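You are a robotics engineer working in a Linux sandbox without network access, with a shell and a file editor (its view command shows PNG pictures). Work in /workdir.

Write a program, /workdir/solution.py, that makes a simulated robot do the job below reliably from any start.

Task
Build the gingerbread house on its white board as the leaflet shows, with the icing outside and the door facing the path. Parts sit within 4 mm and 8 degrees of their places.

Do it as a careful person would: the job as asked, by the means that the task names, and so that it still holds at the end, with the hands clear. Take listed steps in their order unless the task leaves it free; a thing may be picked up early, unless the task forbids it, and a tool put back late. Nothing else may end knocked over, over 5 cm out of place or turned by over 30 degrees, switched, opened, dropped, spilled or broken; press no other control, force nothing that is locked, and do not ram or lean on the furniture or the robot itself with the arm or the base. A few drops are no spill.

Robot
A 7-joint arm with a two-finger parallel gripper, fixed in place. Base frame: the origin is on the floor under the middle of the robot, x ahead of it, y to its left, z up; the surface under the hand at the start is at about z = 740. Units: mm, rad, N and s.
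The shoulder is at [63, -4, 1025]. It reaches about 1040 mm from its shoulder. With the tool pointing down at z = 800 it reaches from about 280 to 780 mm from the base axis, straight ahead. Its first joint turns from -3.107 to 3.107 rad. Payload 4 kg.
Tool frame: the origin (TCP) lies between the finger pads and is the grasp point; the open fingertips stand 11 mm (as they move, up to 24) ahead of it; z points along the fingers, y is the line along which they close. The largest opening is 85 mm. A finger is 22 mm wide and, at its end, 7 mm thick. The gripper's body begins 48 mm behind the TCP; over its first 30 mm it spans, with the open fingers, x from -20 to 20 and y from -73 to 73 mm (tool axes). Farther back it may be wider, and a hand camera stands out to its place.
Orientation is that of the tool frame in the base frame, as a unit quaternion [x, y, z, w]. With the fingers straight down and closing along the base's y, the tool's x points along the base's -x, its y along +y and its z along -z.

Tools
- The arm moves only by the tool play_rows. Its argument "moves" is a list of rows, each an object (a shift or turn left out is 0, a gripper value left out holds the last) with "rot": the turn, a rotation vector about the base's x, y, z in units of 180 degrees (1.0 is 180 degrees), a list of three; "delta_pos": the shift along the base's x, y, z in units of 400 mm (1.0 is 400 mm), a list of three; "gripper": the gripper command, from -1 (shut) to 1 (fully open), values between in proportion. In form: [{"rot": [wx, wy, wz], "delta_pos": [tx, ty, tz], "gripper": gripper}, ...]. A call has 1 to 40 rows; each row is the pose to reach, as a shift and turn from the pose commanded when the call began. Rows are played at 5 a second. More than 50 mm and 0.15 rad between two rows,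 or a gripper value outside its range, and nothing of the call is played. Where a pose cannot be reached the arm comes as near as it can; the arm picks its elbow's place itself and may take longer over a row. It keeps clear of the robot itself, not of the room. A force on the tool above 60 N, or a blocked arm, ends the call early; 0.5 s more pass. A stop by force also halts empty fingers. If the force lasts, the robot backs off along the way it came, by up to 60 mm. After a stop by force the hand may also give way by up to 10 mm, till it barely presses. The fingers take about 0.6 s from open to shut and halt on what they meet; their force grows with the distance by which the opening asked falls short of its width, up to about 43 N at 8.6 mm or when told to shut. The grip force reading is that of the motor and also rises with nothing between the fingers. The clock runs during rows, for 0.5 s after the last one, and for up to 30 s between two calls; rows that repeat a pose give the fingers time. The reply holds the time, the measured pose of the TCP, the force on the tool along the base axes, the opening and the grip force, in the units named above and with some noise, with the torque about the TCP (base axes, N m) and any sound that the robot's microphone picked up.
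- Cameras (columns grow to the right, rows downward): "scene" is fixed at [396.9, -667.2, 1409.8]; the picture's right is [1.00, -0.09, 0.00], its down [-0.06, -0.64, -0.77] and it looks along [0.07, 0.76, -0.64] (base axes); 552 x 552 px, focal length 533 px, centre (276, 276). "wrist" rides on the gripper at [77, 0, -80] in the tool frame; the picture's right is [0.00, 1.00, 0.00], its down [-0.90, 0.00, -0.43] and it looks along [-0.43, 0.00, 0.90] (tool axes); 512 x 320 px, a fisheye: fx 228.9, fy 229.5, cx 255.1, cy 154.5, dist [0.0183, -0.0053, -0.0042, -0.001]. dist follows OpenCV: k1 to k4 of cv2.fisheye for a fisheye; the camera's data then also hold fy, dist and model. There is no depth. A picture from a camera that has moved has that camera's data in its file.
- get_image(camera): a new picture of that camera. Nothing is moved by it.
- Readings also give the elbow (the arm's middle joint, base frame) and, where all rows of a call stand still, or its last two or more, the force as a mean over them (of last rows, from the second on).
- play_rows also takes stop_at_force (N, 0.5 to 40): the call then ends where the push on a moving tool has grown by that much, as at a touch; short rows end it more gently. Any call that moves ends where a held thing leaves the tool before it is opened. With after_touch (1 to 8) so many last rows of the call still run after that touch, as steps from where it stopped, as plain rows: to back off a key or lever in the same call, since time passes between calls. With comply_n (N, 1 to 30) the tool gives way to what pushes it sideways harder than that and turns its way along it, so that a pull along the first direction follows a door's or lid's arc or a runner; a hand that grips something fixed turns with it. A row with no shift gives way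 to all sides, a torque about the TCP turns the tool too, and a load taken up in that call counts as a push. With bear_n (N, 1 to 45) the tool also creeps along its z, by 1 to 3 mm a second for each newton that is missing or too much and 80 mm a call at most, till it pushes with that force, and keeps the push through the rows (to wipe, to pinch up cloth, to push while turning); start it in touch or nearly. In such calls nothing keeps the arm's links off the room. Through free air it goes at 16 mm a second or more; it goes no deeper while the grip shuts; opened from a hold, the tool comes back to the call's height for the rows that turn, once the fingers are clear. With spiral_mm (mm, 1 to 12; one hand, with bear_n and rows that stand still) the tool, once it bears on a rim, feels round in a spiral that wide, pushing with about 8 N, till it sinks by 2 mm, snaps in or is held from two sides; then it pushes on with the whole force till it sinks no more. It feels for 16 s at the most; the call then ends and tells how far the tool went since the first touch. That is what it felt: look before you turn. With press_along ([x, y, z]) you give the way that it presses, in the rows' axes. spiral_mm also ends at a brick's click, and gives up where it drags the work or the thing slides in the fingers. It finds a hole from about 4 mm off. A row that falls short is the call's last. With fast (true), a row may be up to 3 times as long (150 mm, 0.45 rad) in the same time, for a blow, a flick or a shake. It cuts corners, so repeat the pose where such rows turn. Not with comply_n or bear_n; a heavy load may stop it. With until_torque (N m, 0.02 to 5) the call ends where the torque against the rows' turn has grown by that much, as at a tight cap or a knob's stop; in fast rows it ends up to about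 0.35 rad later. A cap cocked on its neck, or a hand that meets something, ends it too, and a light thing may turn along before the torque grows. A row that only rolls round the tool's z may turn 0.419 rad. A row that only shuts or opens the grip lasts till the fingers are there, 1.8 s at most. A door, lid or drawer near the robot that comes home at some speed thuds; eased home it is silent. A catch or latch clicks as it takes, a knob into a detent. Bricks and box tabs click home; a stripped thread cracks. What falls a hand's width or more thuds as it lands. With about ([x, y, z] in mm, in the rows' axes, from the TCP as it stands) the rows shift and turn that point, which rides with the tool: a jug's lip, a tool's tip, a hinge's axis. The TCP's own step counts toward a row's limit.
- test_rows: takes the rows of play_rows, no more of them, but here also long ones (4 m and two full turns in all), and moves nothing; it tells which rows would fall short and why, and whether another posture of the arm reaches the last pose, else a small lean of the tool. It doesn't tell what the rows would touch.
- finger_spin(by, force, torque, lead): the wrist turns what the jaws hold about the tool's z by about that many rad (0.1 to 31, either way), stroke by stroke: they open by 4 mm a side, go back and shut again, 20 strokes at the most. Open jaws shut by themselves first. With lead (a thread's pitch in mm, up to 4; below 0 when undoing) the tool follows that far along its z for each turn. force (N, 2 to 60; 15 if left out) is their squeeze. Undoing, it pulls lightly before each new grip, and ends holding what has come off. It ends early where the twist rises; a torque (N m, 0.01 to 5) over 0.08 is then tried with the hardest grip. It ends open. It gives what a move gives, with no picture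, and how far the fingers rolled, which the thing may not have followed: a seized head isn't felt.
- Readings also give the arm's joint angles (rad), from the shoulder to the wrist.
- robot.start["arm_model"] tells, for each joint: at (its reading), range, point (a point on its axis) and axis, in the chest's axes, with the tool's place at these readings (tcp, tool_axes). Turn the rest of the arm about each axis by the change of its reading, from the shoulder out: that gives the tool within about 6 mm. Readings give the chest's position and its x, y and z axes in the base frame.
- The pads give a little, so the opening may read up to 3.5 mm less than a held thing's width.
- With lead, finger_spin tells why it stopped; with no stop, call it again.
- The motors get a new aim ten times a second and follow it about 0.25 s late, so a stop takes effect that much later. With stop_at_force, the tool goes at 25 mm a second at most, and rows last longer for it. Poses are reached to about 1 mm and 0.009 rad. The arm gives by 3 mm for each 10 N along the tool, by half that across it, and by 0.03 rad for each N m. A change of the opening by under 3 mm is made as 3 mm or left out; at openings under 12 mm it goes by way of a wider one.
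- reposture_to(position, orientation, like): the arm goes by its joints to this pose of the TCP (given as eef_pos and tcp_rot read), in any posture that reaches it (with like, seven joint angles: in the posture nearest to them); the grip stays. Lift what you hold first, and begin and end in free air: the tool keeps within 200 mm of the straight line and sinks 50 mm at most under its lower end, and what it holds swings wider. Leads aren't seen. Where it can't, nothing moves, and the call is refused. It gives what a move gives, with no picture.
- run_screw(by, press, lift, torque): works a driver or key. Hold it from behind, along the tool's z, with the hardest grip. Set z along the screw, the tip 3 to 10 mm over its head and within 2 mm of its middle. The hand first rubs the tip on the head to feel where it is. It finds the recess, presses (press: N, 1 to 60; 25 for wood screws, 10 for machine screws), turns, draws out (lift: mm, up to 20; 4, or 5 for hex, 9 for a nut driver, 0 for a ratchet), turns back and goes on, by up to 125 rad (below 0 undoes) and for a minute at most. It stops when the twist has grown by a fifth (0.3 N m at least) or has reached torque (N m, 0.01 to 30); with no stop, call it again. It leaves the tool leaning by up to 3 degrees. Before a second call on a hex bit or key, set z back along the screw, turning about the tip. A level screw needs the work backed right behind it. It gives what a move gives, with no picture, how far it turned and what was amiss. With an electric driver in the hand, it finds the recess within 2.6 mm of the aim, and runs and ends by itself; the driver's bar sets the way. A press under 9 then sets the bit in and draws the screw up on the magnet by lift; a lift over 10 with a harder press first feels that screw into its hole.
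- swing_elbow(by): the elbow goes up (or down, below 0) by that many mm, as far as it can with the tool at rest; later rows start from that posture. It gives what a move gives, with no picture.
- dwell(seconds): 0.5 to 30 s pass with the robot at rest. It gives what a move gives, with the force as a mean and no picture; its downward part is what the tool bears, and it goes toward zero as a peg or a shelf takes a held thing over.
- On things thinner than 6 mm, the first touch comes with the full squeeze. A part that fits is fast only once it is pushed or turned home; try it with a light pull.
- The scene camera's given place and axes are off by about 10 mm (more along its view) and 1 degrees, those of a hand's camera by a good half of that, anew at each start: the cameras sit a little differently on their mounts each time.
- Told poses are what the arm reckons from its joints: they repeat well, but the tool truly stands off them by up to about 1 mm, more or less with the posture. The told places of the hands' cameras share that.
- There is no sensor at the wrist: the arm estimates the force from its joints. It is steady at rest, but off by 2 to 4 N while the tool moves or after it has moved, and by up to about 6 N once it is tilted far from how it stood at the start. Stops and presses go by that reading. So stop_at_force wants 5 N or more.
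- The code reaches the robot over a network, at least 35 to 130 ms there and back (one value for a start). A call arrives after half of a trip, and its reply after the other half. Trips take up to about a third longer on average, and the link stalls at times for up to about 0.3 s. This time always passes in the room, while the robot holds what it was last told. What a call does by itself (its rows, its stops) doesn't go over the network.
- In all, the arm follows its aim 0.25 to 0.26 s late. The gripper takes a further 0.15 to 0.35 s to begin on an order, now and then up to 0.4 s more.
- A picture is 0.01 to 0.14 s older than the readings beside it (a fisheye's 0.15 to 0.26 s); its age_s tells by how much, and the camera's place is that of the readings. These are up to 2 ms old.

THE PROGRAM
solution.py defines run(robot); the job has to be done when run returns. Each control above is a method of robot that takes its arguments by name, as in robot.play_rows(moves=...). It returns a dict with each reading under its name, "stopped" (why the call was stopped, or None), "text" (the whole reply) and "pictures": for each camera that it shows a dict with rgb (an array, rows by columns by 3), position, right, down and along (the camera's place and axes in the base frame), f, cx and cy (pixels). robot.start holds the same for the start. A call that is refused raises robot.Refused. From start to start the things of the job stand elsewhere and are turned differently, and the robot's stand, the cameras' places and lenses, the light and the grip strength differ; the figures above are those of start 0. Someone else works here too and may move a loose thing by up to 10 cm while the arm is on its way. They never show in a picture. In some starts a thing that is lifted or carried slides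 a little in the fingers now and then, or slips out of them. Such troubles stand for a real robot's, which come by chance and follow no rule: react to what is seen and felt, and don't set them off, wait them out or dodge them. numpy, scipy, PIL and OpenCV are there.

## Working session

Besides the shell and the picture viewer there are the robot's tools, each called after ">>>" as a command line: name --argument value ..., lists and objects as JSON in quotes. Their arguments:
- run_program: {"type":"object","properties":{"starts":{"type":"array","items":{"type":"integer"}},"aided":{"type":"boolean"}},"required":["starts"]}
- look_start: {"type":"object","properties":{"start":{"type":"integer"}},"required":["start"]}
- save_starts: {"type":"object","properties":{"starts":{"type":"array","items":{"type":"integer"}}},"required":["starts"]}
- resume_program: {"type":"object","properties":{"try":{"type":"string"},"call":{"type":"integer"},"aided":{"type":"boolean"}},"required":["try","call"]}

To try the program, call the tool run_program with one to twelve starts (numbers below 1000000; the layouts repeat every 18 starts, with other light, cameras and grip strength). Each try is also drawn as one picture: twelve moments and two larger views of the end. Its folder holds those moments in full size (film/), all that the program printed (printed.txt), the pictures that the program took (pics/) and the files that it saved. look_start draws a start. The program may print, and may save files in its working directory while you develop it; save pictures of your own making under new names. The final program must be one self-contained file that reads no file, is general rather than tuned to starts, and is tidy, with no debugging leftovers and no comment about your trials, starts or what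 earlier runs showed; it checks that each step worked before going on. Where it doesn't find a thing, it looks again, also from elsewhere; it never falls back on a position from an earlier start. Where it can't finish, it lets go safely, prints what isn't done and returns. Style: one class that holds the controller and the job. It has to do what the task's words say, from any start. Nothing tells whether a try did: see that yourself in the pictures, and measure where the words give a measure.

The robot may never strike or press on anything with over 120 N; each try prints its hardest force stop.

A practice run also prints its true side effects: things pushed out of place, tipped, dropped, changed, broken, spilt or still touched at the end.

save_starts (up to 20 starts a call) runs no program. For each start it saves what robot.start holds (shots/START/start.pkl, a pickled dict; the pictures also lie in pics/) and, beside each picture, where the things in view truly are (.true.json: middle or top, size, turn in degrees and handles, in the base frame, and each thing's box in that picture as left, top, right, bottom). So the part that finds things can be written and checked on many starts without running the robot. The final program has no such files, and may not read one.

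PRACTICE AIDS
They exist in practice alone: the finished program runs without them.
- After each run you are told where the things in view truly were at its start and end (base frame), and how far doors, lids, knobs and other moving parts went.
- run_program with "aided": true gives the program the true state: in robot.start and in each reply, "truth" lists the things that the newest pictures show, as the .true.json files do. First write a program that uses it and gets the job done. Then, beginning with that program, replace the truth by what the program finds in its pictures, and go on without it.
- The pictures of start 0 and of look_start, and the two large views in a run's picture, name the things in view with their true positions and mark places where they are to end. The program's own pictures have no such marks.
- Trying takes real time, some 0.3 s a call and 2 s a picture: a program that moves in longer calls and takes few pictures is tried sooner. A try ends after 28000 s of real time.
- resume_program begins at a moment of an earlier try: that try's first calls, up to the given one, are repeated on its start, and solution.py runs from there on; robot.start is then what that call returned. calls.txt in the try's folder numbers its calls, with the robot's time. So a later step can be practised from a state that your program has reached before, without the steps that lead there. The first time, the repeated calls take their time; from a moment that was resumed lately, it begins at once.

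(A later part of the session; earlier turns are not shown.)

```bash
cd /workdir && ls && diff old/ginger_v13.py ginger.py; cmp solution.py old/solution_047.py && echo same
```

```text
__pycache__
ba.py
blocked_gable.pkl
blocked_tree.pkl
cmp
cols.pkl
dbg.py
dev.py
dev_wrapper.py
e1.py
e10.py
e11.py
e12.py
e13.py
e14.py
e15.py
e16.py
e17.py
e18.py
e19.py
e2.py
e20.py
e3.py
e4.py
e5.py
e6.py
e7.py
e70.py
e8.py
e9.py
ed.py
ev.py
ev2.py
exp.json
exp1.py
explib.py
final.py
ginger.py
he14.npy
hook_letgo.py
judge.py
lay.py
leaf.pkl
mkfinal.py
o1.txt
o2.txt
old
pics
plantest.py
probe_state.py
prof
replay.py
replay1.pkl
replay2.pkl
replay3.pkl
replay4.pkl
replay89.py
resume.json
runs
sh.py
sheet.py
shots
show.py
slides.py
solution.py
start0
state89.pkl
states.pkl
t10.py
t11.py
t12.py
t13.py
t14.py
t15.py
t16.py
t20.pkl
t20.py
t21.py
t22.py
t23.py
t30.py
t31.py
t32.py
t32_a.pkl
t32_b.pkl
t32a.txt
t33.py
t34.py
t35.py
t40.py
t41.py
t42.py
t43.py
t44.py
t50.py
t51.py
t52.py
t53.py
t54.py
t55.py
t56.py
t57.py
t58.py
t58_new.txt
t58_new2.txt
t58_old.txt
t59.py
t60.py
t61.py
t62.py
t63.py
t64.py
truth.py
v
v8794.png
v89.png
v89b.png
vis.py
17a18
> ROOMY, TIGHT = 5.0, 0.3
1248c1249
<     def plan(self, part, targets, source=None):
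---
>     def plan(self, part, targets, source=None, margin=ROOMY):
1252,1253c1253,1255
<             if all(self.room(above(frame, z) @ grasp.tool, points, gap) > 5 for z in (6 * grasp.rim, 20, 40)
<                    for frame, gap in ((targets[grasp.target], grasp.release), (source, grasp.gap))):
---
>             ends = (targets[grasp.target], grasp.release, ROOMY), (source, grasp.gap, margin)
>             if all(self.room(above(frame, z) @ grasp.tool, points, gap) > least
>                    for z in (6 * grasp.rim, 20, 40) for frame, gap, least in ends):
1446c1448
<         """Lets go of a part in its seat, backs off and looks whether it has stayed there."""
---
>         """Lets go of a part in its seat, backs off till the fingers may shut, and looks whether it has stayed."""
1449c1451,1455
<         clear = pose(*way_up(self.where(part)) * part.grasp.hover) @ self.hand.local
---
>         own = placed(self.where(part), part.shape.cloud)
>         for height in part.grasp.hover + np.arange(0, 61, 10):
>             clear = pose(*way_up(self.where(part)) * height) @ self.hand.local
>             if self.room(clear, own, 0) > 15:
>                 break
1502c1508
<     def relay(self, part, place):
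---
>     def relay(self, part, place, margin):
1508c1514
<                 grasp = len(ways) < 12 and self.plan(part, [frame])
---
>                 grasp = len(ways) < 12 and self.plan(part, [frame], margin=margin)
1562,1566c1568,1574
<         grasp = self.plan(part, self.targets(part, self.board, place))
<         if grasp:
<             self.carry(part, grasp, self.board, place, aside)
<         elif not (self.shift(part.parent, part, place) or self.lay_flat(part) or self.relay(part, place)
<                   or self.shift(self.board, part, place)):
---
>         for margin in (ROOMY, TIGHT)[:1 + part.tumbled]:
>             grasp = self.plan(part, self.targets(part, self.board, place), margin=margin)
>             if grasp:
>                 self.carry(part, grasp, self.board, place, aside)
>             if grasp or self.shift(part.parent, part, place) or self.lay_flat(part) or self.relay(part, place, margin):
>                 return
>         if not (self.plan(part, [self.where(part)]) and self.shift(self.board, part, place)):
same
```

```bash
cd /workdir && sed -n 1,330p ginger.py
```

```text
"""Builds the gingerbread house of the leaflet on its slotted board."""
import contextlib
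import functools
import itertools
from types import SimpleNamespace

import cv2
import numpy as np
from scipy.ndimage import gaussian_filter1d
from scipy.spatial import ConvexHull
from scipy.spatial.transform import Rotation

TABLE = 740.0
VERTICAL = np.array([0.0, 0.0, 1.0])
SHOULDER = np.array([60.0, 0.0, 1025.0])
UPPER_ARM, FOREARM, HAND = 420.7, 314.5, 309.5
FINGERTIP, LIFT, PINCH = 24.0, 28.0, 32.0
ROOMY, TIGHT = 5.0, 0.3
SHORTEST_SPAN, LONGEST_SPAN, FULL_SPAN = 265.0, 727.0, 734.5
PLAIN, WHITE, GINGER, WOOD, RED, GREEN, DARK, INK, BRIGHT, HIDDEN = range(10)
TINTS = np.array([[0.92, 0.92, 0.92], [1.0, 1.0, 1.0], [0.7, 0.42, 0.22], [1.05, 0.87, 0.6], [0.7, 0.2, 0.25],
                  [0.2, 0.4, 0.2], [0.3, 0.3, 0.3], [0.5, 0.35, 0.3], [1.12, 1.15, 1.17], [0.2, 0.2, 0.2]])
SURVEY = [(600, 70), (600, -230), (560, 380)]
ASTRAY = [2, 0, 2, 0, 3, 0]
FLAT_SLIDE = np.array([1, 0, 1, 0, 1, 0])
SPREADS = {"roof": [8, 8, 4, 3, 3, 5], "chimney": [8, 8, 0.05, 0.1, 0.1, 5]}
SURE = {"board": 0.6, "rack": 0.7, "tray": 0.6, "leaflet": 0.45}


def pose(x=0.0, y=0.0, z=0.0, roll=0.0, pitch=0.0, yaw=0.0):
    """A 4x4 pose from millimetres and degrees about the fixed x, y and z axes."""
    result = np.eye(4)
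    result[:3, :3] = Rotation.from_euler("xyz", [roll, pitch, yaw], degrees=True).as_matrix()
    result[:3, 3] = x, y, z
    return result


def nudge(step):
    """A 4x4 pose from a shift and a rotation vector."""
    result = pose(*step[:3])
    result[:3, :3] = Rotation.from_rotvec(step[3:]).as_matrix()
    return result


def offset(start, end):
    """The shift and rotation vector from one pose to another, in the first one's axes."""
    change = np.linalg.inv(start) @ end
    return np.r_[change[:3, 3], Rotation.from_matrix(change[:3, :3]).as_rotvec()]


def placed(frame, points):
    return points @ frame[:3, :3].T + frame[:3, 3]


def way_up(frame):
    """The way in which a part comes off its seat: along its own z, or straight up if it lies."""
    return frame[:3, 2] if frame[2, 2] > 0.7 else VERTICAL


def above(frame, height):
    return pose(*way_up(frame) * height) @ frame


def rise(seat, frame):
    return (frame - seat)[:3, 3] @ way_up(seat)


def levelled(frame, height):
    return pose(*frame[:2, 3], height, yaw=np.degrees(np.arctan2(frame[1, 0], frame[0, 0])))


def resting(body, turn, height):
    """The pose of a shape that is turned in some way, with its middle over the origin and its underside at a height."""
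    return pose(*-placed(turn, body.centre)[:2], height - placed(turn, body.corners)[:, 2].min()) @ turn


def unit(vectors):
    return vectors / (np.linalg.norm(vectors, axis=-1, keepdims=True) + 1e-12)


def box(xs, ys, zs):
    return list(itertools.product(xs, ys, zs))


def upright(outline, ys=(-3.5, 3.5)):
    return [(x, y, z) for x, z in outline for y in ys]


def level(outline, zs):
    return [(x, y, z) for x, y in outline for z in zs]


def arc(x, y, radius, start=0, end=360, count=13, squash=1.0):
    angles = np.radians(np.linspace(start, end, count))
    return list(zip(x + radius * np.cos(angles), y + squash * radius * np.sin(angles)))


def turned(profile, count=17):
    return [point for radius, z in profile for point in level(arc(0, 0, radius, count=count), [z])]


def mirrored(outline):
    return outline + [(-x, z) for x, z in reversed(outline)]


def dots_along(corners, spacing):
    """Evenly spread points on a polyline, with their tangents."""
    rows = []
    for start, end in zip(np.array(corners[:-1], float), np.array(corners[1:], float)):
        count = max(1, round(np.linalg.norm(end - start) / spacing))
        rows += [np.r_[start + (end - start) * (k + 0.5) / count, unit(end - start)] for k in range(count)]
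    return rows


def shape(pieces, icing=(), spacing=4.0):
    """A body of convex coloured pieces: its planes, surface points, edges and icing lines."""
    planes, cloud, edges, skins = [], [], [], {}
    for colour, corners in pieces:
        hull = ConvexHull(np.array(corners, float))
        planes.append(np.unique(hull.equations.round(5) + 0.0, axis=0))
        for face, (triangle, others) in enumerate(zip(hull.simplices, hull.neighbors)):
            points = hull.points[triangle]
            count = int(np.linalg.norm(points - np.roll(points, 1, 0), axis=1).max() / spacing) + 1
            shares = np.array([(i, j, count - i - j) for i in range(count + 1) for j in range(count + 1 - i)])
            cloud += list(shares @ points / count)
            area = np.linalg.norm(np.cross(points[1] - points[0], points[2] - points[0]))
            skins.setdefault(colour, []).append((area, points))
            for k, other in enumerate(others):
                if other > face and hull.equations[face, :3] @ hull.equations[other, :3] < 0.999:
                    edges += dots_along(np.delete(points, k, 0), spacing)
    cloud, edges = np.array(cloud), np.array(edges)
    cloud = cloud[np.unique((cloud / [spacing, spacing, spacing]).round(), axis=0, return_index=True)[1]]
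    edges = edges[np.unique(edges[:, :3].round(), axis=0, return_index=True)[1]]
    corners = np.vstack([corners for _, corners in pieces])
    centre = (corners.min(0) + corners.max(0)) / 2
    counts = [len(group) for group in planes]
    chance, probes = np.random.default_rng(0), []
    for areas, triangles in (map(np.array, zip(*skin)) for skin in skins.values()):
        chosen = triangles[chance.choice(len(areas), 70, p=areas / areas.sum())]
        probes.append(np.einsum("nk,nkj->nj", chance.dirichlet([1, 1, 1], 70), chosen))
    rim = edges[chance.choice(len(edges), 120), :3]
    probes.append(rim + 8 * unit((rim - centre) / np.ptp(corners, axis=0)))
    return SimpleNamespace(
        planes=np.vstack(planes), owner=np.repeat(np.arange(len(counts)), counts),
        starts=np.cumsum([0] + counts[:-1]), colours=np.array([colour for colour, _ in pieces]),
        corners=corners, cloud=np.vstack([cloud, corners]), edges=edges, probes=np.vstack(probes),
        icing=np.array([dot for line in icing for dot in dots_along(line, spacing)]).reshape(-1, 6),
        centre=centre, radius=np.linalg.norm(corners - centre, axis=1).max())


def tab(half):
    return GINGER, box((-half, half), (-3.5, 3.5), (0, -8)) + box((2 - half, half - 2), (-1.5, 1.5), [-10])


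def piped(outline):
    return upright(outline, [-3.9])


def gable_shape(door):
    pieces = [(GINGER, upright(mirrored([(55, 0), (55, 65), (0, 111.15)]))), tab(30)]
    peg = upright([(28.3, 0), (28.3, 9), (30.7, 12), (41.9, 12), (44.3, 9), (44.3, 0)])
    pieces += [(GINGER, placed(pose(z=111.15, pitch=40, yaw=yaw), np.array(peg))) for yaw in (0, 180)]
    icing = [piped(mirrored([(51, 3), (51, 62.5), (0.01, 105.5)]))]
    if door:
        doorway = [(15.5, 2)] + arc(0, 35.2, 15.5, 0, 180, 9) + [(-15.5, 2)]
        return shape(pieces + [(RED, upright(doorway, (-3.7, -3)))], icing + [piped(doorway)])
    frame = mirrored([(0.01, 37.5), (14, 37.5), (14, 65.5), (0.01, 65.5)])
    return shape(pieces + [(HIDDEN, box((-12, 12), (-3.6, 3.6), (40, 64)))], icing + [piped(frame)])


def wall_shape():
    windows = [(WHITE, box((x - 12.5, x + 12.5), (-4, -3), (16.5, 41.5))) for x in (-22.5, 22.5)]
    scallops = [piped(arc(x, 58, 7.5, 200, 340, 5)) for x in np.arange(-37.5, 38, 15)]
    return shape([(GINGER, box((-49, 49), (-3.5, 3.5), (0, 63))), tab(24)] + windows, scallops)


def tree_shape():
    tiers = [mirrored(side) for side in ([(22, 0), (9.4, 23)], [(18, 23), (7, 44)], [(13, 44), (0, 66)])]
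    painted = [mirrored(side)
               for side in ([(19.4, 1.5), (7.7, 23)], [(15.4, 24.5), (5.3, 44)], [(10.4, 45.5), (0, 63)])]
    return shape([(GINGER, upright(tier)) for tier in tiers] + [tab(8)]
                 + [(GREEN, upright(tier, (-3.8, -3))) for tier in painted], spacing=3)


def roof_shape():
    pieces = [(GINGER, box(xs, (-44, top), (0, 7)))
              for xs, top in (((-70, -9.8), 43.6), ((-9.8, 9.8), 35.5), ((9.8, 70), 43.6))]
    pieces += [(DARK, box((x - 4.6, x + 4.6), (-1.15, 16.65), (-0.1, 7.1))) for x in (-53.5, 53.5)]
    pieces.append((RED, turned([(9.2, 7), (9.2, 15), (8, 19.5), (4.6, 23), (0.5, 24)])))
    rows = {31: np.arange(-60, 61, 15), 13.6: (-37.5, -22.5, 22.5, 37.5), -3.4: (-30, -15, 15, 30),
            -16.6: np.arange(-52.5, 53, 15), -30.6: np.arange(-60, 61, 15)}
    return shape(pieces, [level(arc(x, y, 7.5, 205, 335, 4), [7.4]) for y, xs in rows.items() for x in xs])


def chimney_shape():
    pieces = [(WHITE, box((-17.6, 17.6), (-9.1, 9.1), (50.7, 54.6))),
              (GINGER, box((-17, 17), (-8, 8), (20.5, 50.5))),
              (GINGER, upright(mirrored([(4, 0), (6, 2), (6, 20.5)]), (-8, 8)))]
    pieces += [(GINGER, upright([(6 * s, 20.5), (17 * s, 11.5), (17 * s, 20.5)], (-8, 8))) for s in (-1, 1)]
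    return shape(pieces, [upright([(-15, z), (15, z)], [y]) for z in (30, 40) for y in (-8.4, 8.4)], spacing=3)


def stick_shape():
    ball = turned(arc(0, 61.5, 8.5, -80, 80, 7))
    return shape([(RED, ball), (WHITE, turned([(3.5, 0), (5, 1.5), (5, 55)]))], spacing=3)


def board_shape():
    slots = [(0, 71.3, 30.5, 3.9), (0, -35.3, 30.5, 3.9), (51.4, 18, 3.9, 24.6), (-51.4, 18, 3.9, 24.6),
             (98.6, -54.7, 8.5, 3.9), (-98.6, -54.7, 8.5, 3.9)]
    pieces = [(BRIGHT, box((-130, 130), (-100, 100), (-20, 0))),
              (RED, box((-130.3, 130.3), (-100.3, 100.3), (-16, -4)))]
    pieces += [(DARK, box((x - a, x + a), (y - b, y + b), (-1, 0.05))) for x, y, a, b in slots]
    pieces += [(DARK, level(arc(x, -79.7, 5.35), (-1, 0.05))) for x in (-35.9, 35.9)]
    pieces += [(GINGER, level(arc(0, y, 11, count=17, squash=0.67), (-0.2, 0.3))) for y in (-53, -71, -89)]
    return shape(pieces, spacing=6)


def fingertip(gap):
    """How far the fingertips stand ahead of the TCP at an opening."""
    return FINGERTIP - 57 * (1 - np.sqrt(1 - ((gap / 2 - 5) / 57) ** 2))


def hand_shape(gap, fingers_only=False):
    """The gripper at an opening, with its camera and the wrist, in tool axes."""
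    half, tip = gap / 2, fingertip(gap)
    pieces = [box((-20, 20), (-75, 75), (-78, -48)),
              box((-38, 38), (-45, 45), [-100]) + box((-22, 22), (-70, 70), [-78]),
              turned([(47, -100), (47, -HAND - 46)], 9),
              box((66, 102), (-14, 14), (-120, -80)) + box([38], (-14, 14), (-132, -103)),
              box((-57, -30), (-20, 20), (-128, -84)), box((0, 83), (-47, 47), (-166, -138))]
    for s in (-1, 1):
        pieces.append(box((-11, 11), (s * half, s * (half + 7)), (tip, tip - 37.5))
                      + box((-11, 11), [s * (half + 14)], (tip - 6.5, tip - 37.5)))
        pieces.append(box((-14, 14), (s * (half + 2), s * (half + 15)), [tip - 28])
                      + box((-20, 20), (s * (half + 4), s * (half + 37 - 0.13 * gap)), [tip - 44])
                      + box((-20, 20), (s * 8, s * (64 + 0.13 * gap)), [-65]))
    return shape([(HIDDEN, piece) for piece in (pieces[:1] + pieces[6:] if fingers_only else pieces)], spacing=40)


def cast(body, origin, rays):
    """Where rays first meet a shape: distance, colour and surface normal, all in the shape's axes."""
    distance, colour, normal = np.full(len(rays), np.inf), np.zeros(len(rays), int), np.zeros((len(rays), 3))
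    middle = body.centre - origin
    close = np.flatnonzero(middle @ middle - (unit(rays) @ middle) ** 2 < body.radius ** 2 + 1)
    slope = rays[close] @ body.planes[:, :3].T + 1e-12
    reach = -(body.planes[:, :3] @ origin + body.planes[:, 3]) / slope
    inward = np.where(slope < 0, reach, -np.inf)
    enter = np.maximum.reduceat(inward, body.starts, axis=1)
    leave = np.minimum.reduceat(np.where(slope > 0, reach, np.inf), body.starts, axis=1)
    enter[(enter > leave) | (enter < 0)] = np.inf
    piece = enter.argmin(1)
    distance[close], colour[close] = enter.min(1), body.colours[piece]
    normal[close] = body.planes[np.where(body.owner == piece[:, None], inward, -np.inf).argmax(1), :3]
    return distance, colour, normal


def leaflet_shape():
    """The leaflet leans back from its lower edge; its brown pictures tell where it stands."""
    pictures = [(96, 52, 25, 24), (-95, 58, 24, 22), (-40, 235, 10, 11), (55, 232, 17, 12), (147, 232, 19, 14),
                (-147, 138, 17, 16), (-50, 112, 25, 10), (50, 137, 19, 16), (150, 137, 19, 16)]
    pieces = [(WHITE, box((-210, 210), (0, 3), (0, 297)))]
    pieces += [(INK, box((x - a, x + a), (-0.3, 1), (z - b, z + b))) for x, z, a, b in pictures]
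    return shape([(colour, placed(pose(roll=-27), np.array(corners))) for colour, corners in pieces], spacing=12)


def rack_shape(half_width):
    return shape([(WOOD, box((-half_width, half_width), (-150, 150), (-16, 0)))], spacing=8)


def gap_to(body, points):
    """How near the points come to a shape, negative if one is inside."""
    low, high = body.corners.min(0) - 40, body.corners.max(0) + 40
    points = points[((points > low) & (points < high)).all(1)]
    sides = points @ body.planes[:, :3].T + body.planes[:, 3]
    return np.maximum.reduceat(sides, body.starts, axis=1).min(initial=40.0)


def wrist_of(tool):
    return tool[:3, 3] - HAND * tool[:3, 2] - SHOULDER


def arm_joints(tool):
    """Joint angles for a tool pose with the elbow up, or None where the arm can't get there."""
    wrist = wrist_of(tool)
    span = np.linalg.norm(wrist)
    if not SHORTEST_SPAN < span < FULL_SPAN:
        return None
    elbow = np.arccos((span ** 2 - UPPER_ARM ** 2 - FOREARM ** 2) / (2 * UPPER_ARM * FOREARM))
    turn = np.arctan2(wrist[1], wrist[0])
    lean = np.arccos(wrist[2] / span) - np.arcsin(FOREARM * np.sin(elbow) / span)
    rest = Rotation.from_euler("ZY", [turn, lean + elbow]).as_matrix().T @ tool[:3, :3] * [-1, -1, 1]
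    joints = np.array([turn, lean, 0, elbow, -np.arctan2(rest[1, 2], rest[0, 2]), np.arccos(rest[2, 2]),
                       -np.arctan2(rest[2, 1], -rest[2, 0])])
    return joints if abs(turn) < 1.6 and abs(joints[4]) < 2.8 and joints[5] < 2.04 else None


def tool_poses(joints):
    """The tool's poses for rows of joint angles."""
    upper = Rotation.from_euler("ZY", joints[:, :2])
    lower = upper * Rotation.from_euler("ZY", joints[:, 2:4] * [-1, 1])
    axes = (lower * Rotation.from_euler("ZYZ", joints[:, 4:] * [-1, 1, -1])).as_matrix() * [-1, -1, 1]
    poses = np.tile(np.eye(4), (len(joints), 1, 1))
    poses[:, :3, :3] = axes
    poses[:, :3, 3] = (SHOULDER + upper.apply([0, 0, UPPER_ARM]) + lower.apply([0, 0, FOREARM])
                       + HAND * axes[:, :, 2])
    return poses


def strain(tool):
    """How awkward a tool pose is for the arm: 0 is easy, infinite is out of reach."""
    joints = arm_joints(tool)
    if (joints is None or np.linalg.norm(wrist_of(tool)) > LONGEST_SPAN
            or abs(joints[4]) > 2.3 or not 0.15 < joints[5] < 1.98 or abs(joints[6]) > 2.85):
        return np.inf
    excess = [0.75 - joints[3], joints[3] - 2.2, joints[5] - 1.75, 0.5 - joints[5], abs(joints[6]) - 2.5]
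    return 60 * np.maximum(excess, 0).sum()


def straight(start, end, step, turn=6.3):
    """Poses on the straight way from one pose to another, some mm or degrees apart, the first one left out."""
    change = offset(start, end)
    count = int(max(np.linalg.norm(change[:3]) / step, np.degrees(np.linalg.norm(change[3:])) / turn)) + 1
    return [start @ nudge(change * k / count) for k in range(1, count + 1)]


def swing(stations, fineness=1):
    """Poses on the way through these joint angles, a row apart or some times finer."""
    poses = []
    for start, end in zip(stations[:-1], stations[1:]):
```

```bash
cd /workdir && sed -n 1000,1330p ginger.py
```

```text
                    depths.append((sum(self.likeness(other, part) for other in others), part.local))
                trials.append(weigh(max(depths, key=lambda entry: entry[0])[1]))
        best = max(trials, key=lambda trial: trial[0])[2]
        trials += [weigh(best @ pose(*step * sign)) for step in 7 * np.diag(freedom)[:5] for sign in (1, -1)]
        merit, share, best = max(trials, key=lambda trial: trial[0])
        sure = min(share - 0.7, merit - 1.5) > (-0.08 if part.shape.radius > 55 else 0)
        best = max([best, best @ pose(yaw=180)], key=functools.partial(self.evidence, pictures, part))
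        part.local = best if sure else None
        self.say("tumbled", part, part.local, merit, share)
        return sure

    def evidence(self, pictures, part, frame):
        """How many of a loose part's marks the pictures show where some pose has them, less those they don't."""
        part.local, evidence = frame, 0
        for marks in filter(None, (self.marks(picture, [part], 2) for picture in pictures)):
            met = (marks.merit * (np.abs(marks.spot) < marks.leeway[:, None])).max(1) > 0.2
            evidence += (met - 0.45) @ marks.trust
        self.say("iced", part, frame, evidence)
        return evidence

    def search_all(self, picture, things, spot, doubt):
        """Looks for things that may have been moved together, and returns those that were found."""
        before = [thing.local for thing in things]
        for thing in things:
            thing.local = None
        found = [thing for thing in things if self.search(picture, thing, spot, (280, 280), doubt)]
        for thing, local in zip(things, before):
            if thing.local is None:
                thing.local = local
        return found

    def calibrate(self, overview):
        """Finds how the wrist camera really sits, from views of the board with the hand turned about."""
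        eye = self.eyes["wrist"]
        for _ in range(4):
            pictures, middle = [overview], self.board.local[:2, 3]
            self.board.local = levelled(self.board.local, TABLE + self.board.height)
            side = np.sign(self.reply["joint angles"][6])
            for height, roll, shift in ((270, 1.8, (-30, 50)), (230, 0, (-60, 0)), (230, -1.8, (-30, -50))):
                if not self.viewpoint(middle + shift, height, roll * side):
                    continue
                pictures.append(self.look())
                others, self.things = self.things, [self.board]
                self.fit(pictures, [(eye, [5, 5, 8, 0.7, 0.7, 0.7]), (self.board, [10, 10, 0, 0, 0, 3])],
                         (20, 12, 6, 3, 2))
                shares = [self.fit([picture], [(eye, [0] * 6)], (2,))[0] for picture in pictures]
                self.things = others
                self.say("calibrate", eye, shares, eye.local, self.board.local)
                if min(shares) < 0.65:
                    break
            else:
                if len(pictures) > 2:
                    return pictures
            eye.local = np.eye(4)
            overview = self.find(self.board, 12)
        raise RuntimeError("the wrist camera's views of the board don't agree")

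    def survey(self):
        """Finds the board and the leaflet, calibrates the wrist camera, and then finds all the rest."""
        self.develop("wrist", self.robot.start["pictures"]["wrist"])
        self.eyes["wrist"].white = None
        overview = self.find(self.board, 12)
        if not self.search(overview, self.leaflet, np.array([820, 100]), (150, 300), 12):
            self.find(self.leaflet, 12)
        pictures = self.calibrate(overview)
        self.fit(pictures, [(self.leaflet, self.spread(self.leaflet))], (8, 4, 2))
        loose = self.roofs + [self.tray, self.chimney, self.rack]
        for spot in SURVEY[1:]:
            if self.viewpoint(spot, 400):
                pictures.append(self.look())
                for thing in loose:
                    if thing.local is None and (thing is self.rack) == (spot is SURVEY[2]):
                        self.search(pictures[-1], thing, np.array(spot), (330, 260))
        for thing in loose:
            if thing.local is None:
                pictures.append(self.find(thing))
        eye = self.eyes["wrist"]
        self.fit(pictures, [(eye, [2, 2, 2, 0.4, 0.4, 0.4])]
                 + [(thing, self.spread(thing)) for thing in loose + [self.board]], (4, 3, 2))
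        self.say("survey", eye.local)

    # Moving

    def note(self, reply):
        self.reply = reply
        self.hand.local = pose(*reply["eef_pos"] + self.bias)
        self.hand.local[:3, :3] = Rotation.from_quat(reply["tcp_rot"]).as_matrix()

    def play(self, poses, **guard):
        """Takes the tool through some poses; tells whether it got to the last one without a stop.

        A guarded move that ends bearing on something takes its push off again.
        """
        arrived = True
        for first in range(0, len(poses), 40):
            here, batch = self.hand.local, poses[first:first + 40]
            rows = [{"delta_pos": ((goal[:3, 3] - here[:3, 3]) / 400).tolist(),
                     "rot": (Rotation.from_matrix(goal[:3, :3] @ here[:3, :3].T).as_rotvec() / np.pi).tolist(),
                     "gripper": 2 * self.opening / 85 - 1} for goal in batch]
            self.note(self.robot.play_rows(moves=rows, **guard))
            lag = offset(self.hand.local, batch[-1])
            if self.reply["stopped"] or not near(self.hand.local, batch[-1], 8, 3):
                self.say("short", self.reply["stopped"], self.reply["force"], lag)
                arrived = False
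            if guard and not self.reply["stopped"] and np.linalg.norm(lag[:3]) > 2:
                self.say("relax", self.reply["force"], lag)
                self.play([self.hand.local @ nudge(-lag)] * 3)
            if not arrived:
                break
        return arrived

    def move(self, goal, step=20, **guard):
        return self.play(straight(self.hand.local, goal, step) + [goal], **guard)

    def lower(self):
        """Lowers the hand till it, or what it holds, touches something."""
        height = self.underside(self.hand.local, self.reply["finger_gap"], self.held()) - TABLE
        self.move(pose(z=-height) @ self.hand.local, 4, stop_at_force=6)

    def set_opening(self, opening):
        if opening != self.opening:
            self.opening = opening
            self.play([self.hand.local] * 6)

    def route(self, goal):
        """A clear way to a tool pose, high enough for things that get moved: across, and then down."""
        start, points, gap, load = self.hand.local, self.obstacles(), self.reply["finger_gap"], self.held()
        ends = [(tool[:3, 3], self.room(tool, points, gap, load)) for tool in (start, goal)]
        floor = self.obstacles(self.leaflet)[:, 2].max(initial=TABLE) + 10
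        if np.linalg.norm((goal - start)[:2, 3]) < 60:
            floor = TABLE

        def clear(poses, margin, growth):
            return all(self.room(tool, points, gap, load)
                       > min([margin] + [room - 2 + growth * np.linalg.norm(tool[:3, 3] - end) for end, room in ends])
                       for tool in poses[::4] + poses)

        def lifts(tool):
            found = []
            for lifted in [tool] + [raised(tool, height) for height in range(30, 241, 30)]:
                if found and (arm_joints(lifted) is None or not clear(straight(found[-1], lifted, 10), 3, 0)):
                    break
                found.append(lifted)
            return [(30 * k + 4 * max(floor - self.underside(lifted, gap, load), 0), found[:k + 1])
                    for k, lifted in enumerate(found) if arm_joints(lifted) is not None]

        pairs = sorted(itertools.product(lifts(start), lifts(goal)), key=lambda pair: pair[0][0] + pair[1][0])
        for margin, drawn_in in itertools.product((22, 10), (0, 0.4, 0.8)):
            for (_, up), (_, down) in pairs:
                crossing = [arm_joints(up[-1]), arm_joints(down[-1])]
                crossing[0][6] = np.unwrap([self.reply["joint angles"][6], crossing[0][6]])[1]
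                if drawn_in:
                    crossing.insert(1, np.mean(crossing, 0) + drawn_in * np.array([0, -0.8, 0, 0.8, 0, 0, 0]))
                if crossing[1][3] < 2.4 and clear(swing(crossing, 3), margin, margin / 100):
                    return [[tool for a, b in zip(leg[:-1], leg[1:]) for tool in straight(a, b, 36)]
                            for leg in (up + up[-1:] + swing(crossing), down[::-1])]
        return None

    def unwind(self):
        """Brings the arm, in short hops well above the table, back into the posture for which ways are planned."""
        rest = pose(480, 0, 1050, yaw=90 if self.hand.local[1, 0] < 0 else -90) @ DOWN
        self.play(sum(self.route(rest) or [], []))
        start, end = self.reply["joint angles"], arm_joints(rest)
        stations = np.linspace(start, end, int(np.abs(end - start).max() / 0.25) + 2)[1:]
        tools, points = tool_poses(stations), self.obstacles()
        self.say("unwind", self.hand.local, self.reply["joint angles"], tools[:, 2, 3].min())
        if all(tool[2, 3] > 980 and self.room(tool, points, 85, self.held()) > 30 for tool in tools):
            with contextlib.suppress(self.robot.Refused):
                for joints, tool in zip(stations, tools):
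                    self.note(self.robot.reposture_to(
                        position=tool[:3, 3].tolist(), like=joints.tolist(),
                        orientation=Rotation.from_matrix(tool[:3, :3]).as_quat().tolist()))
        self.say("unwound", self.hand.local, self.reply["joint angles"])

    def travel(self, goal, halt=False):
        """Goes to a tool pose, or with halt only as far as the last way down; tells whether it got there."""
        for attempt in range(3):
            if attempt == 2 or (self.reply["joint angles"][5] < 0 and not near(self.hand.local, goal, 200, 30)):
                self.unwind()
            legs = self.route(goal)
            if legs is None:
                self.say("no route", self.hand.local, goal)
                return False
            way = legs[0] if halt else legs[0] + legs[1]
            if self.play(way + way[-1:] * 2):
                return True
            if self.reply["stopped"]:
                return False
        return False

    def approach(self, loose, aim):
        """Comes down to a pose beside a loose thing in stages, and follows the thing in a picture at each."""
        for stage in range(4):
            arrived = self.travel(aim(), halt=stage == 0)
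            if not self.check(loose) or not arrived:
                return False
            if near(self.hand.local, aim(), 4, 4):
                return True
        return False

    # Planning

    def grasps(self, part):
        """Tool poses in the part's axes, each with its openings and a price for being awkward."""
        tilts = [(tilt, 0) for tilt in range(-60, 61, 10)]
        if part.name == "stick":
            tilts += itertools.product((-10, 0, 10), (-15, 15))
        for (x, z, price), yaw, (tilt, lean) in itertools.product(part.pivots, part.yaws, tilts):
            extra, ahead, price = 0, 0, price + abs(tilt) * 0.5 + tilt ** 2 / 100 + 5 * abs(lean)
            if part.name == "roof":
                ahead = 0.12 * tilt - 6.6 * np.sign(tilt)
                z = 9 + 11 * abs(np.sin(np.radians(tilt))) + part.depth * np.cos(np.radians(tilt))
                price += 12 * abs(np.cos(np.radians(yaw))) + 15 * (abs(tilt) > 40)
            if part.name == "chimney" and yaw % 180:
                extra, price = 17, price + 15
            pads, attitude = pose(z=FINGERTIP - part.depth), pose(ahead, roll=lean, pitch=tilt) @ DOWN
            yield SimpleNamespace(
                tool=pose(x, 0, z, yaw=yaw) @ attitude @ np.linalg.inv(pads), pads=pads,
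                price=price, gap=part.gap + extra, grip=part.grip, width=part.width, release=part.width + 11 + extra,
                hover=part.hover, spare=part.spare, slack=part.slack, rim=False)

    def rim_grasps(self, part, source):
        """Grasps for a part that lies: the fingers' lowest corners go down beside it, nearly to what it lies on."""
        tilts = [30, -30, 45, -45, 60, -60] + [0] * (part.name != "roof")
        for (y, z, axis, width, depth), side, tilt in itertools.product(part.rims, (1, -1), tilts):
            across = source[:3, axis] * side
            if abs(across[2]) < 0.6:
                down, tool = unit(across * across[2] - VERTICAL), pose(*placed(source, np.array([0, y, z])))
                tool[:3, :3] = np.c_[np.cross(across, down), across, down]
                corner = np.array([-11 * np.sign(tilt), 0, fingertip(width)])
                held = tool @ pose(z=depth, pitch=tilt) @ pose(*-corner)
                yield SimpleNamespace(
                    tool=np.linalg.inv(source) @ held, pads=pose(*offset(held, tool)[:3]), price=70 + abs(tilt) / 4,
                    gap=min(width + 22, 85), grip=width - 4 if part.grip else 0, width=width if part.grip else 7,
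                    release=min(max(width + 11, 30), 85),
                    hover=70, spare=LIFT, slack=[0.8] * 5 + [0.8 * (part.name != "stick")], rim=True)

    def options(self, part, source, targets):
        """The grasps with which the arm can both take a part and set it at one of the targets, the easiest first."""
        found = []
        for grasp in itertools.chain(self.grasps(part), self.rim_grasps(part, source) if source[2, 2] < 0.7 else ()):
            price = grasp.price + max(strain(above(source, z) @ grasp.tool) for z in (0, grasp.hover)) / 2
            for number, target in enumerate(targets if np.isfinite(price) else []):
                total = price + max(strain(above(target, z) @ grasp.tool) for z in (0, part.foot + 25))
                if np.isfinite(total):
                    roll = arm_joints(target @ grasp.tool)[6] - arm_joints(source @ grasp.tool)[6]
                    found.append(SimpleNamespace(**dict(vars(grasp), price=total + 1.5 * abs(roll), target=number)))
        return sorted(found, key=lambda grasp: grasp.price)

    def plan(self, part, targets, source=None, margin=ROOMY):
        """The easiest such grasp that also keeps the hand off everything else, or None."""
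        source, points = self.where(part) if source is None else source, self.obstacles(part)
        for grasp in self.options(part, source, targets):
            ends = (targets[grasp.target], grasp.release, ROOMY), (source, grasp.gap, margin)
            if all(self.room(above(frame, z) @ grasp.tool, points, gap) > least
                   for z in (6 * grasp.rim, 20, 40) for frame, gap, least in ends):
                return grasp
        return None

    def targets(self, part, holder, seat):
        return [self.where(holder) @ seat @ pose(yaw=turn) for turn in part.turns]

    def easiest(self, parts, places):
        """The part and place to go on with, a fallen part first, such that its twin has an easy way too."""
        prices = [[getattr(self.plan(part, self.targets(part, self.board, place)), "price", 500) for place in places]
                  for part in parts]
        order = min(itertools.permutations(range(len(parts))),
                    key=lambda order: sum(prices[i][j] for i, j in enumerate(order)))
        first = min(range(len(parts)), key=lambda i: (not parts[i].tumbled, prices[i][order[i]]))
        return parts[first], places[order[first]]

    def shifts(self, holder, part, place):
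        """Poses of a holder, a little way off and clear of the other things, that bring a part within reach."""
        before, others, found = holder.local, self.obstacles(*self.family(holder)), []
        margin = min(8, gap_to(holder.shape, placed(np.linalg.inv(before), others)) - 1)
        for heading, length, turn in itertools.product(range(90, 271, 30), (20, 40), range(-20, 21, 10)):
            holder.local = pose(*pose(yaw=heading)[:2, 0] * length) @ before @ pose(yaw=turn)
            if all(gap_to(holder.shape, placed(np.linalg.inv(frame), others)) > margin
                   for frame in straight(before, holder.local, 15)):
                for grasp in self.options(part, self.where(part), self.targets(part, self.board, place))[:1]:
                    found.append((grasp.price + abs(turn) / 2 + length / 5, holder.local))
        holder.local = before
        return [goal for _, goal in sorted(found, key=lambda entry: entry[0])]

    def free_spots(self, part, radius, count=8):
        """Some spots with that much room for a part: on the holders, and on the table away from its edge."""
        def free(spots, *left_out):
            points = self.obstacles(part, *left_out)[:, :2]
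            return [spot for spot in spots if np.linalg.norm(points - spot[:2], axis=1).min() > radius + 8]

        holders = self.tray, self.rack, self.board
        front = min(placed(holder.local, holder.shape.corners)[:, 0].min() for holder in holders)
        table = free(np.array(box(np.arange(max(front + 60, 440), 801, 30), range(-330, 481, 30), [TABLE])))
        table.sort(key=lambda spot: np.linalg.norm(spot - self.where(part)[:3, 3]))
        return table[::len(table) // count + 1] + [
            spot for holder in holders
            for spot in free(placed(holder.local, np.array(box([0], (-60, -20, 20, 60), [0]))), holder)]

    def stands(self, part):
        """Seats in which a part can be gripped anew, in groups: free origins, then standing, then lying."""
        kind = [other for other in self.parts if other.name == part.name]
        origins = [self.origins[other.number] for other in kind if other.number in self.origins]
        yield [(holder, seat @ pose(yaw=yaw)) for holder, seat in origins for yaw in (0, 180)[:1 + part.tumbled]
               if not any(near(self.where(holder) @ seat, self.where(other), 20, 181) for other in kind)]
        if part.tumbled:
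            spots = self.free_spots(part, part.shape.radius)
            for turns in (part.stands, part.lies):
                yield [(None, pose(*spot, yaw=yaw) @ resting(part.shape, turn, 0))
                       for spot, yaw, turn in itertools.product(spots, range(0, 360, 45), turns)]

    def pinches(self, part, source):
        """Ways to get a finger under a fallen part's edge, the easiest first: the open and the shut hand's pose."""
        others, own, found = self.obstacles(part), placed(source, part.shape.cloud), []
        for edge, angle, skew, spin in itertools.product(part.edges, range(0, 41, 10), range(-50, 51, 25), (0, 180)):
            under = edge @ pose(pitch=180 * ((source @ edge)[2, 2] > 0))
            hand = pose(yaw=skew) @ pose(y=-12, roll=-90) @ pose(yaw=spin)
            entry = under @ pose(z=3.5, roll=angle) @ pose(z=3 - PINCH / 2) @ hand
            inward = [source @ entry @ pose(z=-back) for back in (0, 15, 30, 45)]
            upward = [pose(z=height) @ inward[0] for height in (15, 40, 65, 90)]
            price = max(map(strain, (inward[0], inward[-1], upward[-1]))) + angle + abs(skew) / 2
            if (np.isfinite(price) and self.room(inward[0], own, PINCH) > 1.5
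                    and all(self.room(tool, others, PINCH) > 3 for tool in inward + upward)):
                found.append(SimpleNamespace(price=price, edge=edge, entry=entry, tool=under @ hand, width=7,
                                             pads=np.eye(4), slack=[2, 2, 0.3, 0.5, 0.5, 2]))
        return sorted(found, key=lambda pinch: pinch.price)

    def landing(self, part, pinch):
        """A tool pose at which a pinched part stands on its far edge, icing up, and the hand can draw back; or None."""
        points, found = self.obstacles(part), []
        load = SimpleNamespace(shape=part.shape, local=np.linalg.inv(pinch.tool))
        flat, *leans = (resting(part.shape, pose(roll=-slope) @ np.linalg.inv(pinch.edge), 0)
```

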